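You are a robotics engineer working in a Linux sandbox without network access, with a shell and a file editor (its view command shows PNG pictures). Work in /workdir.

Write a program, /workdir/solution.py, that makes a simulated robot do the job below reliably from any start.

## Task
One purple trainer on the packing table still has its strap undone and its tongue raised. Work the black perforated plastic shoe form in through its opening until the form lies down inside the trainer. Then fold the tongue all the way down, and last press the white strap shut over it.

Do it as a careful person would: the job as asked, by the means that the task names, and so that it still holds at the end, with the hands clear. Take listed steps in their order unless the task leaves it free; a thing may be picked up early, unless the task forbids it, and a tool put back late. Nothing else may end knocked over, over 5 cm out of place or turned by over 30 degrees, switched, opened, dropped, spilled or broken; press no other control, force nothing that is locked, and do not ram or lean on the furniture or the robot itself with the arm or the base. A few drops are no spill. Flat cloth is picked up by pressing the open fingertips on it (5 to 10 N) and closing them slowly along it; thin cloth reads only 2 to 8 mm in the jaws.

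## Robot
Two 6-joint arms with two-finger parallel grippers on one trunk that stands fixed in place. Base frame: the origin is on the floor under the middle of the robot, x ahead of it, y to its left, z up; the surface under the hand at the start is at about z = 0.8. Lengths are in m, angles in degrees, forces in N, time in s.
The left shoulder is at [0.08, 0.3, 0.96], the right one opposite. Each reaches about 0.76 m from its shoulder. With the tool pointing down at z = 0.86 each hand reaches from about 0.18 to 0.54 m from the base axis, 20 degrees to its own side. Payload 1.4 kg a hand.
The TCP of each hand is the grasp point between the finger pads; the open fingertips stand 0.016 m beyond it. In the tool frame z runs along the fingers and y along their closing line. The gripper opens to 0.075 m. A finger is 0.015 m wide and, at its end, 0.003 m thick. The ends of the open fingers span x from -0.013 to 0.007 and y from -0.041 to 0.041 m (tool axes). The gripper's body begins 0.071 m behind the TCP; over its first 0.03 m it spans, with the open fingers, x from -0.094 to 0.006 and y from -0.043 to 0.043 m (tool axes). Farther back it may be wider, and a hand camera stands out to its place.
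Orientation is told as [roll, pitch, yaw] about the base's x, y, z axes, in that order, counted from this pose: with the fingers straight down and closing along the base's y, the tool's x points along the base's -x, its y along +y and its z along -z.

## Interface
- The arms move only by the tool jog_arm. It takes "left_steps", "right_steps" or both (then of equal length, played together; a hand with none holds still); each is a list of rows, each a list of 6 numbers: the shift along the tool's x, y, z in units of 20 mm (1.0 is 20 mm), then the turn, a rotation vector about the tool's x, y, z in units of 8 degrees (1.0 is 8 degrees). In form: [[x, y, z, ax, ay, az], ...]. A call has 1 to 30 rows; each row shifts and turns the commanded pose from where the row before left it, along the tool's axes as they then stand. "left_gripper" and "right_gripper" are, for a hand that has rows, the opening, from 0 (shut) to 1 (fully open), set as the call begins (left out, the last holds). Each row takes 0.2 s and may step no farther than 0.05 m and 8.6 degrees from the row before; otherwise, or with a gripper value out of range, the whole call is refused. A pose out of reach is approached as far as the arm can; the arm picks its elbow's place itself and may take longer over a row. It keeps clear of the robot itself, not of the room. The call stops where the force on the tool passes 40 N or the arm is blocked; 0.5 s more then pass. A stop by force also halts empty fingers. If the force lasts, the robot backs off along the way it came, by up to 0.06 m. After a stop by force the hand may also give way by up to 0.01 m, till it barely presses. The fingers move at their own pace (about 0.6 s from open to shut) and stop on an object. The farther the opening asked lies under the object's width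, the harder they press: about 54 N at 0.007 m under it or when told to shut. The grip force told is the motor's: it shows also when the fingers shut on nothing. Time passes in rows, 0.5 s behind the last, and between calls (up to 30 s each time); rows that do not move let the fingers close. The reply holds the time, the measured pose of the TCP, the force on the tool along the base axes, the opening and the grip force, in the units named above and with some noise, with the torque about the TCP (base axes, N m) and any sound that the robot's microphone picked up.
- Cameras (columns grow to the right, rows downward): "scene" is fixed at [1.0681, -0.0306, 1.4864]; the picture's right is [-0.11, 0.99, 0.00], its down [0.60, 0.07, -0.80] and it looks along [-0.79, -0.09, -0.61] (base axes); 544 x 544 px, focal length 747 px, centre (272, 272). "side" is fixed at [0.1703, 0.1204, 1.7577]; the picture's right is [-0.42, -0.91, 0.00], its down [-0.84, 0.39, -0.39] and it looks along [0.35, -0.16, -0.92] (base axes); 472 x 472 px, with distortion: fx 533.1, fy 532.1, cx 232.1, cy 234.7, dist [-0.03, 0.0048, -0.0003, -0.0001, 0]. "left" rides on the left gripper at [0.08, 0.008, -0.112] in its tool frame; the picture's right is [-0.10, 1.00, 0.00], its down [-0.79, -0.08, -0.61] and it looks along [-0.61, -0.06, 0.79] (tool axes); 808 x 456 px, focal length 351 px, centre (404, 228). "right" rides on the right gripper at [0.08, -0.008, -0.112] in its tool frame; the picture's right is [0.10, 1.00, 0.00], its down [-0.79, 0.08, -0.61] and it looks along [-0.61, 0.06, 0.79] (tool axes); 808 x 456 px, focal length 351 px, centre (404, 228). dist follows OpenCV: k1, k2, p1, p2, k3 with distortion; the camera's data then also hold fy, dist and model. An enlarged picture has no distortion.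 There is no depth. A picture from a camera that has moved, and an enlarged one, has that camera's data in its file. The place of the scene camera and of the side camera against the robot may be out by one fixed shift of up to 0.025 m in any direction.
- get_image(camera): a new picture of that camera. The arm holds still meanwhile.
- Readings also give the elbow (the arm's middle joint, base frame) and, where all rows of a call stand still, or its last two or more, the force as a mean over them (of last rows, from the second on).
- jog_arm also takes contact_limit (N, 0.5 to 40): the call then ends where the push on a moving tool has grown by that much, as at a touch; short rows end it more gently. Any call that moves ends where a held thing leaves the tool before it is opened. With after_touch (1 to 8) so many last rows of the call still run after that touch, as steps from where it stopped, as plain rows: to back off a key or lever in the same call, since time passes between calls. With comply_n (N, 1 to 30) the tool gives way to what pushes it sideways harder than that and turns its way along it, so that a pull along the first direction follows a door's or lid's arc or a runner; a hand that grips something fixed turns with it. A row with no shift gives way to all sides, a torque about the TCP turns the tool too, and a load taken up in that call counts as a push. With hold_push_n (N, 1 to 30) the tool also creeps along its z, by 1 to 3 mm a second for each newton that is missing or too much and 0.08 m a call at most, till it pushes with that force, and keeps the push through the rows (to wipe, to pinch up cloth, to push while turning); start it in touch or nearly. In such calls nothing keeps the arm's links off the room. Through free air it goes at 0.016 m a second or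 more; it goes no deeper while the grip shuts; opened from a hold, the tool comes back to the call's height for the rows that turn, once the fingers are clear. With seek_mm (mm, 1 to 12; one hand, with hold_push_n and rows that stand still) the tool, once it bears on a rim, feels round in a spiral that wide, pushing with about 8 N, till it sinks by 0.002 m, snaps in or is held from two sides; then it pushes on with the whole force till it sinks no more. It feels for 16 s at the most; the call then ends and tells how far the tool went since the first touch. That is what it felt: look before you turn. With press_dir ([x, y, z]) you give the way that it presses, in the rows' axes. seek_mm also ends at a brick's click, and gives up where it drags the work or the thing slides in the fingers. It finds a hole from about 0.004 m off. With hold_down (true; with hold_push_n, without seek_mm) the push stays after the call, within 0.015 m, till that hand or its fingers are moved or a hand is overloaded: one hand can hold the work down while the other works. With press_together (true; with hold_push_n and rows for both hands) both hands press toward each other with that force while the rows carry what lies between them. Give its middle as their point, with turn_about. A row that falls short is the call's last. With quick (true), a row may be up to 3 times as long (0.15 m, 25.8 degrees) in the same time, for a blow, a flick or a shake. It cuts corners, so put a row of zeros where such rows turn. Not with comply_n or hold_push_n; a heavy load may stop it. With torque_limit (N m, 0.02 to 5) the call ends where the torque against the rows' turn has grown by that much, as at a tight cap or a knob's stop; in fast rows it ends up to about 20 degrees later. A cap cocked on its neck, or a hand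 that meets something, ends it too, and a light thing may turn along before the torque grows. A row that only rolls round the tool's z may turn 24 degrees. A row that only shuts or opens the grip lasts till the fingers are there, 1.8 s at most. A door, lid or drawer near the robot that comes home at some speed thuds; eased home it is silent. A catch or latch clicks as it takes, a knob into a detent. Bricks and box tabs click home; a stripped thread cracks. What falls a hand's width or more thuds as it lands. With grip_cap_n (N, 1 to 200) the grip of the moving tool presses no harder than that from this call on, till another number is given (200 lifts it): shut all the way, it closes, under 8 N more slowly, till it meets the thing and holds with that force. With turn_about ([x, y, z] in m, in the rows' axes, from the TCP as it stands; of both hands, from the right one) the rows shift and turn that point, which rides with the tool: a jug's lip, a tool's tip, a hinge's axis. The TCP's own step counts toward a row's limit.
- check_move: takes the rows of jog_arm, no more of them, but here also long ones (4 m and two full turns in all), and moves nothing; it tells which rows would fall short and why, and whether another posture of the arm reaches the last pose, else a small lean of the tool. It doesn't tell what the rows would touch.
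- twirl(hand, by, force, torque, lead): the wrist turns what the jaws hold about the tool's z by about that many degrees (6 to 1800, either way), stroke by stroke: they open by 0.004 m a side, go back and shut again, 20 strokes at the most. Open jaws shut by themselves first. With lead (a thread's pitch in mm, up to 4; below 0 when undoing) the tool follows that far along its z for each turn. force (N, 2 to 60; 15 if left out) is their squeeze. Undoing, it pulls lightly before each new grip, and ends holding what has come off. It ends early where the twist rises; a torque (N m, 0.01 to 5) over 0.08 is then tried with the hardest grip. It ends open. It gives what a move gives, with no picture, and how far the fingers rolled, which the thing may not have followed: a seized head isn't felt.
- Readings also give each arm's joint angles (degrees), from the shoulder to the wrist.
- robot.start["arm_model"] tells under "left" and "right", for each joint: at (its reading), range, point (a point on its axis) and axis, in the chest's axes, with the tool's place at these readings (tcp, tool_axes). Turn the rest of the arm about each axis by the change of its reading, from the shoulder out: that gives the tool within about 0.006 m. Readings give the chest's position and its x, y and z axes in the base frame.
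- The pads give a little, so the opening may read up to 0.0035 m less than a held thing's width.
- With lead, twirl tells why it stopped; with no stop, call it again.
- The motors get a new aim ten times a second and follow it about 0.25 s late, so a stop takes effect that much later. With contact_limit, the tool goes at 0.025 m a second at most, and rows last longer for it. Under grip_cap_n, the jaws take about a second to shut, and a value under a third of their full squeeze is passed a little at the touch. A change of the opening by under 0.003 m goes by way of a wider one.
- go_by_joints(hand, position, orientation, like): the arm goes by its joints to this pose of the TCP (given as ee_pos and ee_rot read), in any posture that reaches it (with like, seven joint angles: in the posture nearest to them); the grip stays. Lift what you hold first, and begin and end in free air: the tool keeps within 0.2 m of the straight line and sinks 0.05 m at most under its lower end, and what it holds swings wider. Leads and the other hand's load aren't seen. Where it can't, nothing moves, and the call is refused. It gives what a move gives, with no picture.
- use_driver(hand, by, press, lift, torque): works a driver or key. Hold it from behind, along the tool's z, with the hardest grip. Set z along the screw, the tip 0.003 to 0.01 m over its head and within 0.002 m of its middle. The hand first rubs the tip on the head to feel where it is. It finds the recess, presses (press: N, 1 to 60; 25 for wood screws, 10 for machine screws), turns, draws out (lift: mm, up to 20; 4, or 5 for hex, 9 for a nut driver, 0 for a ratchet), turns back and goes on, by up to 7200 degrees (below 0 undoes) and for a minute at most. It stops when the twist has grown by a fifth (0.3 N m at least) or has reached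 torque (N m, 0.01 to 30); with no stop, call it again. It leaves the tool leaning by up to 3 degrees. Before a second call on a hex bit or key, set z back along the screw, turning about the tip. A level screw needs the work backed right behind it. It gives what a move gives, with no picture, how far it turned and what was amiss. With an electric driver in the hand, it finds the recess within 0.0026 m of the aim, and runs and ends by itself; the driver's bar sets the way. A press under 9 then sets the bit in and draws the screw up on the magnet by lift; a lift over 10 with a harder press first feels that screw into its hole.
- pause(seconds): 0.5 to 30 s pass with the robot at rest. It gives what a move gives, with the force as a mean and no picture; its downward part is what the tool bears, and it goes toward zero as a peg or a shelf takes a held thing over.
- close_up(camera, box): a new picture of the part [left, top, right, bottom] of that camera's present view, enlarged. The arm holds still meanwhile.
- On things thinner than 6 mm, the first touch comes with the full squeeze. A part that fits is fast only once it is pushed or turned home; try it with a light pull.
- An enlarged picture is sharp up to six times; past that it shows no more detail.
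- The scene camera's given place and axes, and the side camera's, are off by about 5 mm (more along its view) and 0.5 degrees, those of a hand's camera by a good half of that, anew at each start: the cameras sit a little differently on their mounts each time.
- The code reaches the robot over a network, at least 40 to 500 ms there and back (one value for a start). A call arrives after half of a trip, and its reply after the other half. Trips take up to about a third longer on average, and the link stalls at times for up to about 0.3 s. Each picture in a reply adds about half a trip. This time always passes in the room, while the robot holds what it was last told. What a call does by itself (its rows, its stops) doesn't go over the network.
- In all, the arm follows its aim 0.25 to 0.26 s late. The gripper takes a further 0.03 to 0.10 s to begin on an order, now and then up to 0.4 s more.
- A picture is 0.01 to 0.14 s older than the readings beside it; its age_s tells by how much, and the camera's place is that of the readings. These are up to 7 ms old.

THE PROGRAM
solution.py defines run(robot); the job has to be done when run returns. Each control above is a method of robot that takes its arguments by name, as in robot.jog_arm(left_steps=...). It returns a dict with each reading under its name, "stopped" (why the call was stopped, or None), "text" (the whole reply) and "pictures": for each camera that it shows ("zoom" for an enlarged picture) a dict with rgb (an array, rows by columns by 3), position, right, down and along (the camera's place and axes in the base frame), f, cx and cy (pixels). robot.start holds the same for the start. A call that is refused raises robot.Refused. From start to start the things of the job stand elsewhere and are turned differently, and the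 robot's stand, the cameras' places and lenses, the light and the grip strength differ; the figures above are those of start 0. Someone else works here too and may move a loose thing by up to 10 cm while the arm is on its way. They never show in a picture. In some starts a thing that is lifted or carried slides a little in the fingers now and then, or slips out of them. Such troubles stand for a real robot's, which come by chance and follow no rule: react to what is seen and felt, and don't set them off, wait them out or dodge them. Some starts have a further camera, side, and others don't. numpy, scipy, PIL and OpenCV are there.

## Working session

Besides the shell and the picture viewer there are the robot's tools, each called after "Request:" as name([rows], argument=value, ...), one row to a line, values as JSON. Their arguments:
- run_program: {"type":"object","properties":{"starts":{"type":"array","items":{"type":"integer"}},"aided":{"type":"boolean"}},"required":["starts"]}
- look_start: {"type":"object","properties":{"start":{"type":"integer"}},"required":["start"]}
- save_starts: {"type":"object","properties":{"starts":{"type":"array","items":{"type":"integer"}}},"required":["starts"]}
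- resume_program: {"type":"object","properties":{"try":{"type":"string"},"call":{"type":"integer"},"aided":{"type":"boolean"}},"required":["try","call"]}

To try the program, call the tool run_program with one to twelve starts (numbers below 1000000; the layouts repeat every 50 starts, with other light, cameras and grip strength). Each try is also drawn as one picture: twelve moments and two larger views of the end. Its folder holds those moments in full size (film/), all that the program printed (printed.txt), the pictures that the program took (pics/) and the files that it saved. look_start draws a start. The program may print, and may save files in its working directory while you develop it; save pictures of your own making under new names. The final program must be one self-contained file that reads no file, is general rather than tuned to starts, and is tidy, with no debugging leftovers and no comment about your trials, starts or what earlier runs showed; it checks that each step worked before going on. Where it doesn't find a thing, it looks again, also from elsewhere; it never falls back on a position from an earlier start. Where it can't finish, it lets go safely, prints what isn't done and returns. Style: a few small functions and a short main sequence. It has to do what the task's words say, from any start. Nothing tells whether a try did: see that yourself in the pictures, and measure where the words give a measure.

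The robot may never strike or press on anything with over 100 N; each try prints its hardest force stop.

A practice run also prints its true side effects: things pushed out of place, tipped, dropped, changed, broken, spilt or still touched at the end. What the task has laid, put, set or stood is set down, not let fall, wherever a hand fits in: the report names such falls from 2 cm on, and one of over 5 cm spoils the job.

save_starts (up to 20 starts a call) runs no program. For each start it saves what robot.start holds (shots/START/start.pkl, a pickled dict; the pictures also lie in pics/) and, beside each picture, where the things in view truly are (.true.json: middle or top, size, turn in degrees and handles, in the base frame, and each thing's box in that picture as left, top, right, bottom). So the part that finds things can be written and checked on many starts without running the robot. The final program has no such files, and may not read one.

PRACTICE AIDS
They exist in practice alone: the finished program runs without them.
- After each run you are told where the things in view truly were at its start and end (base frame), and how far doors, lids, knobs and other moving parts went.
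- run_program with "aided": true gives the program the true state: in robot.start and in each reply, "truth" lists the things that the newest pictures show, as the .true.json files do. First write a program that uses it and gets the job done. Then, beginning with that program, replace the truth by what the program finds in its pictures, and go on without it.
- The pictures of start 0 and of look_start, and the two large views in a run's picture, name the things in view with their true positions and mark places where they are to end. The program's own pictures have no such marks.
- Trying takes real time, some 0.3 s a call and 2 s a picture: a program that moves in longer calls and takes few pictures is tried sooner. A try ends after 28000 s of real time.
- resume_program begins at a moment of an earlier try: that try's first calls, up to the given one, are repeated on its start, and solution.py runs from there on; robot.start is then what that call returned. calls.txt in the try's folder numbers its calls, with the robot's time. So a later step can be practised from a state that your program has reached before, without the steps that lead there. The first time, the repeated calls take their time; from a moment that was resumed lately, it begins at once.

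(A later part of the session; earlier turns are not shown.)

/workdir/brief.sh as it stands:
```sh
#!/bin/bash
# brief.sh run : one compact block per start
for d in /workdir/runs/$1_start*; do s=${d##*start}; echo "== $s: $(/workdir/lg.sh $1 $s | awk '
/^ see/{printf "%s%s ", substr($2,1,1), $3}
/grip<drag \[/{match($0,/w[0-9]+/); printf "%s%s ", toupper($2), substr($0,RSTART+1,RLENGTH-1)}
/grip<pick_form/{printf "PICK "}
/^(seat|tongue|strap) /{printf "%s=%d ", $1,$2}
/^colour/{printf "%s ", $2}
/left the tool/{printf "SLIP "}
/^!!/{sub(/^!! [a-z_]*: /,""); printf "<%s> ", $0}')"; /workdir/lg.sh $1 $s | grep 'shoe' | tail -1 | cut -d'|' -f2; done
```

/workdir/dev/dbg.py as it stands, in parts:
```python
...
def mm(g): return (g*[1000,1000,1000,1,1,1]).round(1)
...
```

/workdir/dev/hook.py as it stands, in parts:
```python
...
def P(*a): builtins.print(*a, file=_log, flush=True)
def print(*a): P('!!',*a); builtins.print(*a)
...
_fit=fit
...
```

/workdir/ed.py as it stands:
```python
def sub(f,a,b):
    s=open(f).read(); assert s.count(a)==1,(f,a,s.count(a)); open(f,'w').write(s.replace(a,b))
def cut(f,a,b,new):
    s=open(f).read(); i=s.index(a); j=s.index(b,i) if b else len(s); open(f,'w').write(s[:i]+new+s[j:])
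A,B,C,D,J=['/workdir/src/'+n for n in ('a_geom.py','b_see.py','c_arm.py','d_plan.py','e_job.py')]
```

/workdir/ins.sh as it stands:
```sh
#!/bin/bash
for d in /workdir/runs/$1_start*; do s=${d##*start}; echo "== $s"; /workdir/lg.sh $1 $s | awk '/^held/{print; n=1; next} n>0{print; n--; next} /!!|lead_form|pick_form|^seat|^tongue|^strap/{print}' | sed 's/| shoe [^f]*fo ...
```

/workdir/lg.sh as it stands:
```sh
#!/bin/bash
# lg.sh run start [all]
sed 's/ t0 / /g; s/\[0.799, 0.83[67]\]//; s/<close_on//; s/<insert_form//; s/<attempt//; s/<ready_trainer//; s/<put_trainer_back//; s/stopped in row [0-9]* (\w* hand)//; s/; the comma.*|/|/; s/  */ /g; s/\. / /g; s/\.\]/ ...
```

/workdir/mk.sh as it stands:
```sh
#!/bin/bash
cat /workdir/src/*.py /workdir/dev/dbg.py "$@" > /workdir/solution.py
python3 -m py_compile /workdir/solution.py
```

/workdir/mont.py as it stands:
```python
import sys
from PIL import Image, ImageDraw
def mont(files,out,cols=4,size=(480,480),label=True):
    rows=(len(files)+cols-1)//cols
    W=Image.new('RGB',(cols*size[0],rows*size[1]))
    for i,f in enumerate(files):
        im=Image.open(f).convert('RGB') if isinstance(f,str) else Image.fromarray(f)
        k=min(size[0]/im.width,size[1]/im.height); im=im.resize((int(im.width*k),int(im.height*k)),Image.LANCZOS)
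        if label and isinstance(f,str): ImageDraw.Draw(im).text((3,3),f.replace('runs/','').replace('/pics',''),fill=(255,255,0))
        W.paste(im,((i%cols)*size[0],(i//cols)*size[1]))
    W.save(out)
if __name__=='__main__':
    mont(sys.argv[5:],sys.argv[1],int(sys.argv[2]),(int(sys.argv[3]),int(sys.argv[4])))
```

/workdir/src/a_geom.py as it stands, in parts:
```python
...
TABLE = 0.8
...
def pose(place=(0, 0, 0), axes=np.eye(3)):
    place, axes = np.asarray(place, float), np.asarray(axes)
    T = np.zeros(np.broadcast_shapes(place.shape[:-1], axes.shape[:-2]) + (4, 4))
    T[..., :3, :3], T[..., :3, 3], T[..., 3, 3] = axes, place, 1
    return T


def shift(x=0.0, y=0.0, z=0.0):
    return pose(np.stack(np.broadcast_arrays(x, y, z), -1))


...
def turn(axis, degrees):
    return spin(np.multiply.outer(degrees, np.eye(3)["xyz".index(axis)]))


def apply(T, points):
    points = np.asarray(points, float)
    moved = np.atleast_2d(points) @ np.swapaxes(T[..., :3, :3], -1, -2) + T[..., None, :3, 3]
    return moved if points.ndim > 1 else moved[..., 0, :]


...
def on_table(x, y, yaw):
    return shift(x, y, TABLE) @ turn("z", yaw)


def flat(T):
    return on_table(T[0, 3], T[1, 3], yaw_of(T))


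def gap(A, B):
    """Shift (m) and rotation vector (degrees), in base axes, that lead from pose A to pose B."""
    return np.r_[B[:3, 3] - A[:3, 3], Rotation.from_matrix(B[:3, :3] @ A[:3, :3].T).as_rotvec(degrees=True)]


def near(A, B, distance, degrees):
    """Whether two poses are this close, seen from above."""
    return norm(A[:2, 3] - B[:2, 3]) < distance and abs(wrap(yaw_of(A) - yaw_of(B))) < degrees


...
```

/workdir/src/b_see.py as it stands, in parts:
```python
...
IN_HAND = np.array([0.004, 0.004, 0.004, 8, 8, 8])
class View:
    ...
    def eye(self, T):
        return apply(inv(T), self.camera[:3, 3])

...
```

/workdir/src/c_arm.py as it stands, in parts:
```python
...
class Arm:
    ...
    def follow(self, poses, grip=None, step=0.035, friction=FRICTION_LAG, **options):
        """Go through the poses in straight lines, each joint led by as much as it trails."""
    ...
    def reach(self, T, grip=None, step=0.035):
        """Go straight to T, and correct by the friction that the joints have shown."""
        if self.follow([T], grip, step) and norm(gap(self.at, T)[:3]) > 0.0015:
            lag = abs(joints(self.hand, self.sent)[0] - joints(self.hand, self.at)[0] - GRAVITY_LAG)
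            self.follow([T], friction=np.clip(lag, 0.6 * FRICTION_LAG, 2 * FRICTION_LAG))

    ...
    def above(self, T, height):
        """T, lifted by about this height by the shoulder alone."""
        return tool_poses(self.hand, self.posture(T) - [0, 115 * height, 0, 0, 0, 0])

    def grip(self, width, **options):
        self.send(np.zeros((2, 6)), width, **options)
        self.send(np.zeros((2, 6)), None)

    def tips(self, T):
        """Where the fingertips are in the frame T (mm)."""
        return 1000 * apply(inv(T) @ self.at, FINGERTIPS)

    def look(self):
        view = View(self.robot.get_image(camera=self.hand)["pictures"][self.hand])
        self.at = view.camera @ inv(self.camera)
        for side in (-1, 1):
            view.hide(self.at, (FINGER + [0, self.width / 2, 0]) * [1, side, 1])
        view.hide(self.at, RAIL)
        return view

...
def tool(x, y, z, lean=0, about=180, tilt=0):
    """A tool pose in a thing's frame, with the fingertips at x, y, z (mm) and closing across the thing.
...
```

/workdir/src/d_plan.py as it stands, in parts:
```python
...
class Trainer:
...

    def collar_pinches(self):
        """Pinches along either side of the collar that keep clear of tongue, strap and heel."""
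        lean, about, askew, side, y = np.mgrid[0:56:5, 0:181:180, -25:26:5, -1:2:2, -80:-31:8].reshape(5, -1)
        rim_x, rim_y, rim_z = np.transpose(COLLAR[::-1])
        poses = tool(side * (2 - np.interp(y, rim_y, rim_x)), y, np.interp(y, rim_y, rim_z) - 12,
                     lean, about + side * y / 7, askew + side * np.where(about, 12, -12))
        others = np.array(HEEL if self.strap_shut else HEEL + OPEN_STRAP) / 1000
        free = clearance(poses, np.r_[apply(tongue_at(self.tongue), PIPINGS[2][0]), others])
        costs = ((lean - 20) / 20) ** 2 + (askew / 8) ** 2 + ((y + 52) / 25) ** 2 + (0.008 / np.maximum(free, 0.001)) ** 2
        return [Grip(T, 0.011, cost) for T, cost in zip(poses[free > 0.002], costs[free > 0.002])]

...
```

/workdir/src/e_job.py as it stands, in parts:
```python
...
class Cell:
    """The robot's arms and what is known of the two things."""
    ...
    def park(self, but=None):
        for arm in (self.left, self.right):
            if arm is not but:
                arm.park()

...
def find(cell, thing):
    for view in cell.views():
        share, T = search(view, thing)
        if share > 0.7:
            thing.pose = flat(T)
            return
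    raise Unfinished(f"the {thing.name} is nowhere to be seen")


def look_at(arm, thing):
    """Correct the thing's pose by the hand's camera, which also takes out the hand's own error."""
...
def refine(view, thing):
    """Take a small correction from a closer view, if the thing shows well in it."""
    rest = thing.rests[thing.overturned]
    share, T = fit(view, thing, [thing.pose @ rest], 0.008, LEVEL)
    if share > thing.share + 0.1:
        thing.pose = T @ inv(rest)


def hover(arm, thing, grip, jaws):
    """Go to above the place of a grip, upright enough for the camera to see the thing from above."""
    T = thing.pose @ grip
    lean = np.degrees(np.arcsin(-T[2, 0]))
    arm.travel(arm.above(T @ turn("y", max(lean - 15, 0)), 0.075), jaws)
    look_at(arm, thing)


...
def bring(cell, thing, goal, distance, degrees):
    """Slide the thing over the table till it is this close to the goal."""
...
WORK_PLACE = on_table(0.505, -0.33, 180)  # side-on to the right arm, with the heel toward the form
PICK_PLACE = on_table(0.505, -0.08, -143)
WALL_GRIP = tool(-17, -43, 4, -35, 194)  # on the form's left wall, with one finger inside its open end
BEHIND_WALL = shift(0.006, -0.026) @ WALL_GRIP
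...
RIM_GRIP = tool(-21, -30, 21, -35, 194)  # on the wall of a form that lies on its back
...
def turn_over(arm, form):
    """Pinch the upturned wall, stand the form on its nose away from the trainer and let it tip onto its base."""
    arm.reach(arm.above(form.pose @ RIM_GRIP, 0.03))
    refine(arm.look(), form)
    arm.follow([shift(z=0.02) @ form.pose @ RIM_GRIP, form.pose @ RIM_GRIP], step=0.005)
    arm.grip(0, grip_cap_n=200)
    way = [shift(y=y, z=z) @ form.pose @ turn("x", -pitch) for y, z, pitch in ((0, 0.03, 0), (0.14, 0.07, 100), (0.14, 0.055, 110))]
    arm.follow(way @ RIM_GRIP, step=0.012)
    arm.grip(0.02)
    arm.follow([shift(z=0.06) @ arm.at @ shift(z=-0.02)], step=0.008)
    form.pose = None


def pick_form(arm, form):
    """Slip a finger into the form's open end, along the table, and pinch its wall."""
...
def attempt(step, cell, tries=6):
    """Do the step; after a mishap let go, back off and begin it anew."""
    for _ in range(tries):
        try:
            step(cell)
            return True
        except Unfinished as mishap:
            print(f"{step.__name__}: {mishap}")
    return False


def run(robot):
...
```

```bash
cd /workdir && cat > e_.py <<'E'
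from ed import *
cut(J,'    way = [shift(y=y, z=z)','    form.pose = None\n\n\ndef pick','''    upended = shift(z=0.061) @ TURN_PLACE @ turn("x", -108) @ RIM_GRIP
    arm.follow([shift(z=0.03) @ arm.at, shift(z=0.02) @ upended, upended], step=0.012)
    arm.grip(0.02)
    arm.follow([shift(y=-0.05, z=0.005) @ upended], step=0.005)
''')
sub(J,'WALL_GRIP = tool(','TURN_PLACE = on_table(0.5, 0.07, 180)\nWALL_GRIP = tool(')
sub(J,'''            print(f"{step.__name__}: {mishap}")
''','''            print(f"{step.__name__}: {mishap}")
            if cell.right.width < 0.005:
                cell.right.grip(0.02)
''')
sub(J,'''        if share > 0.7:
            thing.pose = flat(T)
''','''        if share > 0.7 and (thing is cell.trainer or not near(T, cell.trainer.pose, 0.1, 181)):
            thing.pose = flat(T)
''')
E
python3 e_.py; ./mk.sh dev/hook.py;  grep ' 24[0-9]\.\| 25[0-9]\.' runs/039_start18/calls.txt
```

```text
111 240.8 s jog_arm
112 242.6 s jog_arm
113 249.3 s jog_arm
114 252.5 s jog_arm
115 259.3 s jog_arm
```

```bash
cd /workdir && cat > e_.py <<'E'
from ed import *
sub(J,'''        if share > 0.7 and (thing is cell.trainer or not near(T, cell.trainer.pose, 0.1, 181)):
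''','''        if share > 0.7 and (thing is cell.trainer or not cell.trainer.covers(T)):
''')
sub(D,'''    def collar_pinches(self):''','''    def covers(self, T):
        return (abs(apply(inv(self.pose), T[:3, 3])[:2]) < (0.05, 0.125)).all()

    def collar_pinches(self):''')
E
python3 e_.py; ./mk.sh dev/hook.py; for s in 4 2 19 5 17 18; do ./lg.sh 038 $s | awk '/see trainer/{a=b; b=$0} /lead_form<fetch/&&!d{print a, b; print $0; getline; print; d=1}' | sed 's/ see trainer//g; s/lead_form<fetch_form//'; done
```

```text
 .90 [8.3 -2.5 0.2 -1.7 -1.2 0.1]  .55 [7.4 3.5 0.3 -1.7 -1.2 0.8]
209s r  [-0.4 6.4 8.2] w0 F6 | shoe [.52 -.328 .853] -162 t1 form [-2 2 66] y-2 t21 [.829 .902] ci 1.9
211s r grip<fetch_form [3.4 4.6 9.6] w10 F6 | shoe [.529 -.322] -158 form [0 6 51] y-4 t15 [.819 .882] ci 2.9
 .90 [-10.6 -5.9 -3.9 -1.1 3.3 -0.5]  .57 [-7.8 -8.6 -3.8 -1.1 3.3 0.1]
271s r  [1.1 2.1 0.8] w0 F2 | shoe [.509 -.33] -170 form [5 2 63] y-2 t27 [.823 .903]
274s r grip<fetch_form [0.3 2 -0.3] w10 F1 | shoe [.509 -.33] -170 form [4 3 55] y-1 t21 [.819 .891]
 .92 [7.3 -10.3 6.1 -1.4 -1.7 -1.4]  .73 [2.6 -1.6 6.2 -1.4 -1.7 -0.2]
177s r  [0.5 0.1 1.3] w0 F2 | shoe [.519 -.318] -165 form [-1 5 62] y1 t28 [.821 .904]
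179s r grip<fetch_form [0.1 -0.1 1.1] w10 F1 | shoe [.52 -.317] -166 form [0 6 54] y-1 t20 [.818 .891]
 .83 [-8.7 2.9 -2 0.4 1.9 -0.2]  .39 [-7.6 -1.2 -2.1 0.4 1.9 -0.4]
158s r  [-1.2 2.2 0.7] w0 F2 | shoe [.516 -.324] -165 form [4 1 66] y0 t30 [.823 .909]
160s r grip<fetch_form [-1.3 1.9 0.2] w10 F-0 | shoe [.516 -.324] -165 form [4 3 56] y-2 t23 [.819 .894]
 .91 [-0.1 -3.6 -2.5 -0.8 1 2.3]  .58 [7.8 -5.8 -2.5 -0.8 1 2.4]
150s r  [-1.6 1.4 1.9] w0 F1 | shoe [.509 -.324] -166 form [5 2 61] y1 t29 [.819 .903]
153s r grip<fetch_form [-2.3 2.4 -0.3] w10 F2 | shoe [.509 -.324] -166 form [3 12 39] y-14 t2 [.819 .86]
 .91 [-1.1 -8 1 -2.2 0.3 -3.3]  .80 [-7.7 -0.7 1.1 -2.2 0.3 -2.4]
156s r  [1.1 0.9 3.1] w0 F2 | shoe [.524 -.324] -162 form [2 2 64] y-2 t23 [.826 .901]
158s r grip<fetch_form [3.5 1.2 5.1] w10 F4 | shoe [.528 -.323] -162 form [2 2 54] y-3 t19 [.818 .889] ci 7.1
```

Request:
resume_program(try="039_start18", call=114, aided=true)

```text
start 18: the program ran to its end; ended at 836 s after 271 calls; force stops 0; side effects: shoe p was pushed out of place; picture: runs/040_start18/film.png
truly, at the start (base frame, m): small shoe form middle [0.505, 0.146, 0.818], turned 133.0 degrees; small purple right trainer middle [0.539, -0.231, 0.852], turned 69.0 degrees; shoe tongue middle [0.508, -0.219, 0.903], turned to 75.0 degrees (shut 0.0, open 75.0); hook-and-loop strap middle [0.515, -0.286, 0.882], turned to 88.0 degrees (shut 0.0, open 88.0); strap end middle [0.507, -0.305, 0.936], turned to 70.4 degrees (shut 0.0, open 70.0); inner side of the collar middle [0.56, -0.269, 0.871], turned to -0.0 degrees (shut 0.0, open 28.0); outer side of the collar middle [0.58, -0.216, 0.871], turned to -0.0 degrees (shut 0.0, open 28.0); check card middle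 [0.68, 0.14, 0.8], turned -88.0 degrees; outer side of the collar middle [0.715, -0.429, 0.871], turned to -0.0 degrees (shut 0.0, open 28.0); inner side of the collar middle [0.72, -0.485, 0.871], turned to -0.0 degrees (shut 0.0, open 28.0); strap end middle [0.752, -0.423, 0.869], turned to -0.0 degrees (shut 0.0, open 70.0); shoe tongue middle [0.747, -0.455, 0.879], turned to -0.0 degrees (shut 0.0, open 75.0); small purple left trainer middle [0.751, -0.455, 0.852], turned -86.0 degrees; top drawer middle [0.612, 0.53, 0.661], slid to 0.0 (shut 0.0, open 0.415); crepe rubber block middle [0.66, 0.01, 0.81], turned -78.0 degrees; shoe box middle [0.81, -0.21, 0.855], turned -180.0 degrees
truly, at the end (base frame, m): small shoe form middle [0.52, -0.348, 0.839], turned 180.0 degrees; small purple right trainer middle [0.518, -0.329, 0.852], turned -173.0 degrees; shoe tongue middle [0.516, -0.325, 0.879], turned to -0.0 degrees (shut 0.0, open 75.0); hook-and-loop strap middle [0.535, -0.33, 0.883], turned to -0.0 degrees (shut 0.0, open 88.0); strap end middle [0.486, -0.337, 0.869], turned to -0.0 degrees (shut 0.0, open 70.0); outer side of the collar middle [0.485, -0.3, 0.871], turned to -0.0 degrees (shut 0.0, open 28.0); inner side of the collar middle [0.54, -0.292, 0.871], turned to -0.0 degrees (shut 0.0, open 28.0)
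truly, parts that move: shoe tongue turns from 0 (shut) to 75 (open) degrees: 75 at the start, 75 to 75 on the way, 75 at the end; hook-and-loop strap turns from 0 (shut) to 88 (open) degrees: 88 at the start, -0 to 88 on the way, -0 at the end; strap end turns from 0 (shut) to 70 (open) degrees: 70.4 at the start, 70.4 to 70.4 on the way, 70.4 at the end; inner side of the collar turns from 0 (shut) to 28 (open) degrees: -0 at the start, -0 to -0 on the way, -0 at the end; outer side of the collar turns from 0 (shut) to 28 (open) degrees: -0 at the start, -0 to -0 on the way, -0 at the end; outer side of the collar turns from 0 (shut) to 28 (open) degrees: -0 at the start, -0 to -0 on the way, -0 at the end; inner side of the collar turns from 0 (shut) to 28 (open) degrees: -0 at the start, -0 to -0 on the way, -0 at the end; strap end turns from 0 (shut) to 70 (open) degrees: -0 at the start, -0 to -0 on the way, -0 at the end
insert_form: the shoe form had to be turned over
insert_form: the shoe form does not sit right in the fingers
insert_form: the shoe form is not where it was
insert_form: the shoe form is not where it was
insert_form: the shoe form had to be turned over
```

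```bash
cd /workdir && ./brief.sh 040; ./lg.sh 040 18 | grep 'turn_over\|trace' | sed 's/| shoe [^f]*form/|/'
```

```text
== 18: t.92 f1.00 t.94 purple f.95 f.91 <the form had to be turned over> f1.00 f1.00 f.99 L50 f1.00 f.85 L52 t.94 purple f1.00 f.74 PICK f.26 <the form does not sit right in the fingers> t.92 purple t.94 purple f.29 <the form is not where it was> t.92 purple f.51 f.85 f.67 <the form is not where it was> t.94 purple f.46 f.83 f.86 f.67 R53 f.98 f.93 L53 t.94 purple f.91 f.90 <the form had to be turned over> t.93 purple f1.00 f1.00 f.93 L51 f1.00 f.85 L53 f.97 f.97 R53 t.94 purple f1.00 f.87 PICK f.73 t.78 seat=57 t.94 black tongue=83 t.81 purple strap=90 t.78 white 
 shoe [.518 -.329] -173 form [0 19 39] y-7 t2 [.819 .86] tg -0 st -0.0
281s r grip<turn_over<fetch_form [-0.3 -2.7 3.4] w1 F3 | [-22 -252 12] y-148 t164 [.779 .844]
286s r turn_over<fetch_form [1.2 -2.3 -0.1] w1 F2 | [-43 -373 57] y159 t64 [.799 .915]
289s r grip<turn_over<fetch_form [0.3 -2.5 -1.2] w20 F2 | [-41 -370 55] y159 t61 [.798 .912]
291s r turn_over<fetch_form [1.6 -2.3 -3.9] w20 F-2 | [-39 -347 46] y172 t37 [0.8 .893]
593s r grip<turn_over<fetch_form [1.4 -0.7 1.3] w1 F2 | [-28 -253 12] y-146 t164 [.781 .843]
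598s r turn_over<fetch_form [2.4 -1.7 0.1] w1 F4 | [-44 -372 56] y160 t66 [.798 .913]
600s r grip<turn_over<fetch_form [2.2 -2 -0.2] w20 F3 | [-40 -370 55] y161 t62 [.799 .911]
603s r turn_over<fetch_form [1 -2.9 -5.4] w20 F-2 | [-39 -346 46] y171 t36 [.799 .892]
776s r trace<press [-0 -31 58] w16 F14 | [0 18 39] y-7 t2 [.819 .86]
778s r trace<press [2 -28 63] w16 F-1 | [0 18 39] y-8 t2 [.819 .86]
796s r trace<press [0 -8 84] w20 F14 | [0 18 39] y-8 t2 [.819 .86] tg -0.0
819s r trace<press [7 6 91] w0 F17 | [0 19 39] y-7 t2 [.819 .86] tg -0 st -0.0
```

```bash
cd /workdir && ./lg.sh 040 18 | grep -B3 -A22 'grip<pick_form' | head -34 | sed 's/| shoe [^f]*form/|/' | grep -v 'survey\|colour' | cut -c1-130; ./lg.sh 040 18 | grep -A7 'grip<pick_form' | tail -8 | sed 's/| shoe [^f]*form/|/'; python3 mont.py pics/a.png 3 500 282 runs/040_start18/d1[34]*.png runs/040_start18/d2[01]*.png runs/040_start18/d19*.png runs/040_start18/d45*
```

```text
 see form 1.00 [-2.6 6.8 8 0.2 -0 -3 ]
 see form .74 [-5.1 4.2 10.3 0.2 0 -2.2]
398s r pick_form<fetch_form [-5 4.5 1.3] w20 F0 | [-22 -247 18] y31 
400s r grip<pick_form<fetch_form [1.5 -2.8 1 ] w0 F-1 | [-109 -215 9] y161 t169 [.781 .837]
 see form .26 [-47.5 -149.9 149.7 2.3 46.6 -158.4]
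417s r grip<carry_form<fetch_form [1.6 -3.6 -0.3] w20 F2 | 
!! insert_form: the form does not sit right in the fingers
 see trainer .92 [-0.3 -8.6 1.2 -1.7 0.4 -3.7]
 see trainer .94 [0.6 -8.1 0.5 -1.8 -0.1 -3.6]
 see form .29 [-112.7 72.5 26.5 -160.8 -56.2 8.2]
!! insert_form: the form is not where it was
 see trainer .92 [0.7 -7.6 0.9 -1.8 -0.2 -3.5]
 see form .51 [120 -26.4 26.7 -37 -175.1 17.2]
 see form .85 [0 -2.9 26.7 20.9 177.1 -17.1]
 see form .67 [-1.3 0.6 34.4 -35.2 -175.4 14.7]
!! insert_form: the form is not where it was
 see trainer .94 [0.2 -8.1 0.7 -1.8 -0.1 -3.6]
 see form .46 [119.8 -26.5 26.7 -36.6 -175.3 17.2]
--
737s r reach<pick_form [1.1 -2.9 -0.7] w20 F2 | [-21 -238 18] y40 
 see form .87 [-6.1 5.9 10.6 0.1 0.2 -1.6]
743s r pick_form<fetch_form [0 -2.4 0.3] w20 F2 | [-24 -236 18] y39 
746s r grip<pick_form<fetch_form [0.6 -1.7 -0.1] w0 F2 | [-32 -240 27] y38 t19 [.796 .858]
749s r carry_form<fetch_form [0.2 -2.1 -3.2] w0 F-3 | [-25 -238 152] y39 t9 [.924 .979]
752s r lead_form<carry_form [0.3 -3.2 1.3] w0 F-4 | [-52 -67 165] y-3 t27 [.924 1.006]
 see form .73 [-2 13.1 151.3 27.8 2.2 -2 ]
746s r grip<pick_form<fetch_form [0.6 -1.7 -0.1] w0 F2 | [-32 -240 27] y38 t19 [.796 .858]
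749s r carry_form<fetch_form [0.2 -2.1 -3.2] w0 F-3 | [-25 -238 152] y39 t9 [.924 .979]
752s r lead_form<carry_form [0.3 -3.2 1.3] w0 F-4 | [-52 -67 165] y-3 t27 [.924 1.006]
 see form .73 [-2 13.1 151.3 27.8 2.2 -2 ]
 see trainer .78 [-5.9 1.5 0.9 -1.6 -0 -2.8]
761s r lead_form<fetch_form [0.4 -2.8 0.1] w0 F2 | [2 9 61] y-2 t28 [.82 .903]
764s r grip<fetch_form [0.2 -2.8 -0 ] w10 F1 | [1 18 39] y-7 t2 [.819 .86]
770s r grip<press<press [-0.5 -2.7 -1.7] w16 F-1 | 
```

View /workdir/pics/a.png

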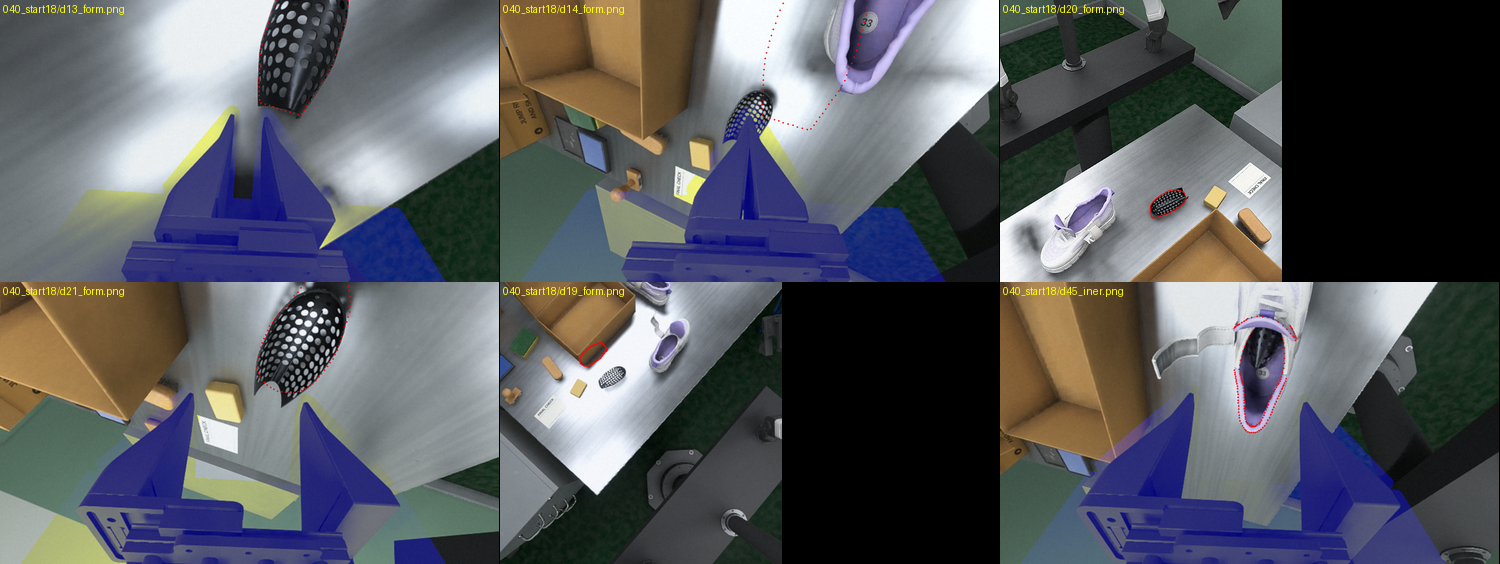

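```bash
cd /workdir && grep ' 3[89][0-9]\.' runs/040_start18/calls.txt; cat > dev/e21.py <<'E'
def trial(cell,push,cap,tilt,jaws,z=4,x=-17,about=194):
    arm,form=cell.right,cell.form
    G=tool(x,-43,z,-35,about,tilt); Bh=shift(.006,-.026)@G
    arm.follow([arm.above(form.pose@Bh,.04)],jaws); look_at(arm,form)
    arm.reach(arm.above(form.pose@Bh,.012)); refine(arm.look(),form)
    arm.follow([shift(z=-0.012) @ form.pose @ Bh], step=0.005)
    level = shift(z=arm.at[2, 3] - (form.pose @ Bh)[2, 3]+.001) @ form.pose
    arm.follow([level @ Bh, level @ shift(-.23*push/1000,push/1000)@G], step=0.004); lag=mm(gap(arm.aim,arm.at))[:3]
    if cap: arm.grip(0, grip_cap_n=cap)
    arm.grip(0, grip_cap_n=200)
    arm.follow([shift(z=.02)@arm.at],step=.01)
    s,T=_fit(arm.look(),form,[arm.at@inv(G)@shift(x=-0.016, y=0.005) @ turn("y", -16) @ shift(x=0.016)],.012,IN_HAND)
    P('RES',(push,cap,tilt,jaws,z,x,about),'lag',lag,'%.2f'%s,'tips',arm.tips(T).round(1),mm(gap(np.eye(4),G@inv(arm.at)@T))[3:],'w',arm.width)
    home=shift(z=level[2,3]-TABLE+.003)@PICK_PLACE@shift(y=-.012)
    arm.follow([shift(z=.02)@home@G,home@G],step=.006); arm.grip(.02); arm.follow([home@Bh],step=.006); form.pose=PICK_PLACE
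def run(robot):
    cell=Cell(robot); cell.form.pose=PICK_PLACE
    for v in V: trial(cell,*v)
V=[(5,5,0,.02),(5,0,0,.02),(5,5,15,.02,6),(5,5,-15,.02,6),(5,5,0,.014),(5,5,0,.028),(5,5,0,.02,4,-13),(10,5,0,.02)]
E
./mk.sh dev/hook.py dev/e21.py
```

```text
174 380.2 s jog_arm
175 381.8 s jog_arm
176 383.3 s jog_arm
177 384.3 s jog_arm
178 384.6 s get_image
179 390.9 s jog_arm
180 391.0 s get_image
181 392.4 s jog_arm
182 393.2 s jog_arm
183 393.4 s get_image
184 395.2 s jog_arm
185 397.5 s jog_arm
186 398.7 s jog_arm
187 399.7 s jog_arm
```

Request:
resume_program(try="040_start18", call=180, aided=true)

```text
start 18: the program crashed; ended at 450 s after 54 calls; force stops 0; side effects: shoe p was pushed out of place; picture: runs/041_start18/film.png
truly, at the start (base frame, m): small shoe form middle [0.505, 0.146, 0.818], turned 133.0 degrees; small purple right trainer middle [0.539, -0.231, 0.852], turned 69.0 degrees; shoe tongue middle [0.508, -0.219, 0.903], turned to 75.0 degrees (shut 0.0, open 75.0); hook-and-loop strap middle [0.515, -0.286, 0.882], turned to 88.0 degrees (shut 0.0, open 88.0); strap end middle [0.507, -0.305, 0.936], turned to 70.4 degrees (shut 0.0, open 70.0); inner side of the collar middle [0.56, -0.269, 0.871], turned to -0.0 degrees (shut 0.0, open 28.0); outer side of the collar middle [0.58, -0.216, 0.871], turned to -0.0 degrees (shut 0.0, open 28.0); check card middle [0.68, 0.14, 0.8], turned -88.0 degrees; outer side of the collar middle [0.715, -0.429, 0.871], turned to -0.0 degrees (shut 0.0, open 28.0); inner side of the collar middle [0.72, -0.485, 0.871], turned to -0.0 degrees (shut 0.0, open 28.0); strap end middle [0.752, -0.423, 0.869], turned to -0.0 degrees (shut 0.0, open 70.0); shoe tongue middle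 [0.747, -0.455, 0.879], turned to -0.0 degrees (shut 0.0, open 75.0); small purple left trainer middle [0.751, -0.455, 0.852], turned -86.0 degrees; top drawer middle [0.612, 0.53, 0.661], slid to 0.0 (shut 0.0, open 0.415); crepe rubber block middle [0.66, 0.01, 0.81], turned -78.0 degrees; shoe box middle [0.81, -0.21, 0.855], turned -180.0 degrees
truly, at the end (base frame, m): small shoe form middle [0.556, -0.117, 0.818], turned 180.0 degrees; small purple right trainer middle [0.517, -0.33, 0.852], turned -172.0 degrees; shoe tongue middle [0.521, -0.363, 0.903], turned to 75.0 degrees (shut 0.0, open 75.0); hook-and-loop strap middle [0.577, -0.325, 0.882], turned to 88.0 degrees (shut 0.0, open 88.0); crepe rubber block middle [0.661, 0.01, 0.81], turned -77.0 degrees; check card middle [0.68, 0.14, 0.8], turned -88.0 degrees; inner side of the collar middle [0.54, -0.293, 0.871], turned to -0.0 degrees (shut 0.0, open 28.0); outer side of the collar middle [0.484, -0.301, 0.871], turned to -0.0 degrees (shut 0.0, open 28.0); nail brush middle [0.78, 0.02, 0.816], turned -10.0 degrees; strap end middle [0.597, -0.322, 0.936], turned to 70.4 degrees (shut 0.0, open 70.0); shoe box middle [0.81, -0.21, 0.855], turned -180.0 degrees; rubber stamp middle [0.82, 0.19, 0.838], turned -85.0 degrees
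truly, parts that move: shoe tongue turns from 0 (shut) to 75 (open) degrees: 75 at the start, 75 to 75 on the way, 75 at the end; hook-and-loop strap turns from 0 (shut) to 88 (open) degrees: 88 at the start, 88 to 88 on the way, 88 at the end; strap end turns from 0 (shut) to 70 (open) degrees: 70.4 at the start, 70.4 to 70.4 on the way, 70.4 at the end; inner side of the collar turns from 0 (shut) to 28 (open) degrees: -0 at the start, -0 to -0 on the way, -0 at the end; outer side of the collar turns from 0 (shut) to 28 (open) degrees: -0 at the start, -0 to -0 on the way, -0 at the end; outer side of the collar turns from 0 (shut) to 28 (open) degrees: -0 at the start, -0 to -0 on the way, -0 at the end; inner side of the collar turns from 0 (shut) to 28 (open) degrees: -0 at the start, -0 to -0 on the way, -0 at the end; strap end turns from 0 (shut) to 70 (open) degrees: -0 at the start, -0 to -0 on the way, -0 at the end
Traceback (most recent call last):
  File "solution.py", line 949, in run
    for v in V: trial(cell,*v)
                ~~~~~^^^^^^^^^
  File "solution.py", line 935, in trial
    arm.follow([arm.above(form.pose@Bh,.04)],jaws); look_at(arm,form)
                                                    ~~~~~~~^^^^^^^^^^
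  File "solution.py", line 610, in look_at
    raise Unfinished(f"the {thing.name} is not where it was")
<run_path>.Unfinished: the shoe form is not where it was
```

```bash
cd /workdir && ./lg.sh 041 18 | grep 'RES\|grip<trial.* w[01] ' | sed 's/.*| shoe [^f]*form/   /; s/.*| $//' | grep .
```

```text
    [-34 -242 26] y33 t19 [.797 .855]
RES (5 5 0 .02 4 -17 194) lag [-0 -0.6 0.4] .88 tips [-14.8 -52.7 2.4] [2 -21.1 -0.6] w .0002
    [-50 -244 26] y30 t19 [.797 .855]
RES (5 0 0 .02 4 -17 194) lag [1 -1.1 0.8] .89 tips [-13.4 -51.8 5.6] [5.8 -18.4 -1.1] w 0.0
    [-68 -205 18] y-8 
RES (5 5 15 .02 6 -17 194) lag [1.9 -1.5 2 ] .13 tips [-16.2 -61.8 7.5] [2.3 -16.6 -1 ] w 0.0
```

```bash
cd /workdir && cat >> dev/e21.py <<'E'
def run(robot):
    cell=Cell(robot); cell.form.pose=PICK_PLACE; cell.trainer.pose=WORK_PLACE
    for v in V:
        try: trial(cell,*v)
        except Unfinished:
            cell.form.pose=None; bring(cell,cell.form,PICK_PLACE,.02,8); cell.park(but=cell.right); hover(cell.right,cell.form,WALL_GRIP,.02)
            if cell.form.overturned: return
            trial(cell,*v)
V=[(5,5,-15,.02,6),(5,5,-25,.02,8),(5,5,0,.012),(5,5,-15,.012,6),(5,5,0,.02,4,-17,180),(5,5,0,.02,4,-17,205),(5,5,0,.02,4,-22),(5,5,-15,.02,12,-14)]
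E
./mk.sh dev/hook.py dev/e21.py
```

```text
(no output)
```

Request:
resume_program(try="040_start18", call=180, aided=true)

```text
start 18: the program ran to its end; ended at 552 s after 139 calls; force stops 0; side effects: shoe p was pushed out of place; picture: runs/042_start18/film.png
truly, at the start (base frame, m): small shoe form middle [0.505, 0.146, 0.818], turned 133.0 degrees; small purple right trainer middle [0.539, -0.231, 0.852], turned 69.0 degrees; shoe tongue middle [0.508, -0.219, 0.903], turned to 75.0 degrees (shut 0.0, open 75.0); hook-and-loop strap middle [0.515, -0.286, 0.882], turned to 88.0 degrees (shut 0.0, open 88.0); strap end middle [0.507, -0.305, 0.936], turned to 70.4 degrees (shut 0.0, open 70.0); inner side of the collar middle [0.56, -0.269, 0.871], turned to -0.0 degrees (shut 0.0, open 28.0); outer side of the collar middle [0.58, -0.216, 0.871], turned to -0.0 degrees (shut 0.0, open 28.0); check card middle [0.68, 0.14, 0.8], turned -88.0 degrees; outer side of the collar middle [0.715, -0.429, 0.871], turned to -0.0 degrees (shut 0.0, open 28.0); inner side of the collar middle [0.72, -0.485, 0.871], turned to -0.0 degrees (shut 0.0, open 28.0); strap end middle [0.752, -0.423, 0.869], turned to -0.0 degrees (shut 0.0, open 70.0); shoe tongue middle [0.747, -0.455, 0.879], turned to -0.0 degrees (shut 0.0, open 75.0); small purple left trainer middle [0.751, -0.455, 0.852], turned -86.0 degrees; top drawer middle [0.612, 0.53, 0.661], slid to 0.0 (shut 0.0, open 0.415); crepe rubber block middle [0.66, 0.01, 0.81], turned -78.0 degrees; shoe box middle [0.81, -0.21, 0.855], turned -180.0 degrees
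truly, at the end (base frame, m): small shoe form middle [0.506, -0.08, 0.818], turned -141.0 degrees; small purple right trainer middle [0.517, -0.33, 0.852], turned -172.0 degrees; shoe tongue middle [0.521, -0.363, 0.903], turned to 75.0 degrees (shut 0.0, open 75.0); hook-and-loop strap middle [0.577, -0.325, 0.882], turned to 88.0 degrees (shut 0.0, open 88.0); crepe rubber block middle [0.661, 0.01, 0.81], turned -77.0 degrees; check card middle [0.68, 0.14, 0.8], turned -88.0 degrees; outer side of the collar middle [0.484, -0.301, 0.871], turned to -0.0 degrees (shut 0.0, open 28.0); inner side of the collar middle [0.54, -0.293, 0.871], turned to -0.0 degrees (shut 0.0, open 28.0); nail brush middle [0.78, 0.02, 0.816], turned -10.0 degrees; strap end middle [0.597, -0.322, 0.936], turned to 70.4 degrees (shut 0.0, open 70.0); shoe box middle [0.81, -0.21, 0.855], turned -180.0 degrees; rubber stamp middle [0.82, 0.19, 0.838], turned -85.0 degrees
truly, parts that move: shoe tongue turns from 0 (shut) to 75 (open) degrees: 75 at the start, 75 to 75 on the way, 75 at the end; hook-and-loop strap turns from 0 (shut) to 88 (open) degrees: 88 at the start, 88 to 88 on the way, 88 at the end; strap end turns from 0 (shut) to 70 (open) degrees: 70.4 at the start, 70.4 to 70.4 on the way, 70.4 at the end; inner side of the collar turns from 0 (shut) to 28 (open) degrees: -0 at the start, -0 to -0 on the way, -0 at the end; outer side of the collar turns from 0 (shut) to 28 (open) degrees: -0 at the start, -0 to -0 on the way, -0 at the end; outer side of the collar turns from 0 (shut) to 28 (open) degrees: -0 at the start, -0 to -0 on the way, -0 at the end; inner side of the collar turns from 0 (shut) to 28 (open) degrees: -0 at the start, -0 to -0 on the way, -0 at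 the end; strap end turns from 0 (shut) to 70 (open) degrees: -0 at the start, -0 to -0 on the way, -0 at the end
```

```bash
cd /workdir && ./lg.sh 042 18 | grep 'RES\|r trial\|grip<trial.* w[01] ' | sed 's/.*| shoe [^f]*form/   /; s/.*| $//; s/\[\.7.*//; s/\[\.8.*//;s/\[0\.8.*//' | grep . | awk '/RES/{print o; print; o=""; next}{o=o $0}'
```

```text
    [-19 -248 18] y35     [-22 -242 18] y37     [-25 -245 20] y34 t4     [-25 -244 20] y34 t4     [-24 -243 35] y34 t5 
RES (5 5 -15 .02 6 -17 194) lag [-1.6 0.3 -0.1] .94 tips [-16.6 -49 1.9] [-4.9 -11.1 0.7] w .0004
    [-32 -252 26] y33 t11     [-31 -247 18] y35     [-37 -238 18] y38     [-40 -239 21] y33 t6     [-39 -238 33] y33 t6 
RES (5 5 -25 .02 8 -17 194) lag [-1.1 1.3 -0.4] .79 tips [-15 -52.9 10.4] [-0.2 -13.8 0.2] w .0006
    [-26 -251 20] y30 t5     [-34 -240 18] y29     [-42 -242 26] y33 t19     [-43 -242 26] y33 t19     [-41 -241 39] y33 t21 
RES (5 5 0 .012 4 -17 194) lag [-1.5 1.8 0.2] .85 tips [-14.3 -50.7 3.9] [4.4 -19.1 -1 ] w .0006
    [-32 -252 27] y29 t20     [-35 -240 18] y31     [-37 -242 20] y30 t4     [-36 -240 33] y30 t5 
RES (5 5 -15 .012 6 -17 194) lag [-0.1 0.7 0.2] .96 tips [-16.9 -50.4 0.8] [-5.3 -11.6 0.8] w .0001
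    [-27 -253 21] y30 t5     [-32 -243 18] y28     [-31 -242 28] y15 t19     [-31 -241 46] y15 t20 
RES (5 5 0 .02 4 -17 180) lag [-0.5 -0.1 0.1] .94 tips [-12.5 -49.6 9.5] [4.6 -17.9 -14.3] w .0006
    [-19 -250 29] y14 t20     [-20 -233 18] y15     [-40 -237 29] y24 t19     [-40 -236 29] y24 t19     [-39 -236 41] y24 t20 
RES (5 5 0 .02 4 -17 205) lag [-0.4 3.4 -0.2] .64 tips [-12.9 -54 1.6] [4.6 -17 7.8] w .0003
    [-42 -257 30] y39 t20     [-51 -245 18] y35     [-64 -252 28] y37 t19     [-65 -251 28] y37 t19     [-63 -251 39] y37 t20 
RES (5 5 0 .02 4 -22 194) lag [0.5 0.4 -0.8] .87 tips [-13.1 -53.8 4.6] [6.3 -18.5 -1.8] w .0004
    [-39 -254 31] y28 t20     [-32 -239 18] y22     [-32 -238 20] y18 t5     [-32 -237 32] y18 t6 
RES (5 5 -15 .02 12 -14 194) lag [-0.1 3.9 0.5] .92 tips [-17.1 -50 2.4] [-5.4 -13.4 1.2] w .0006
```

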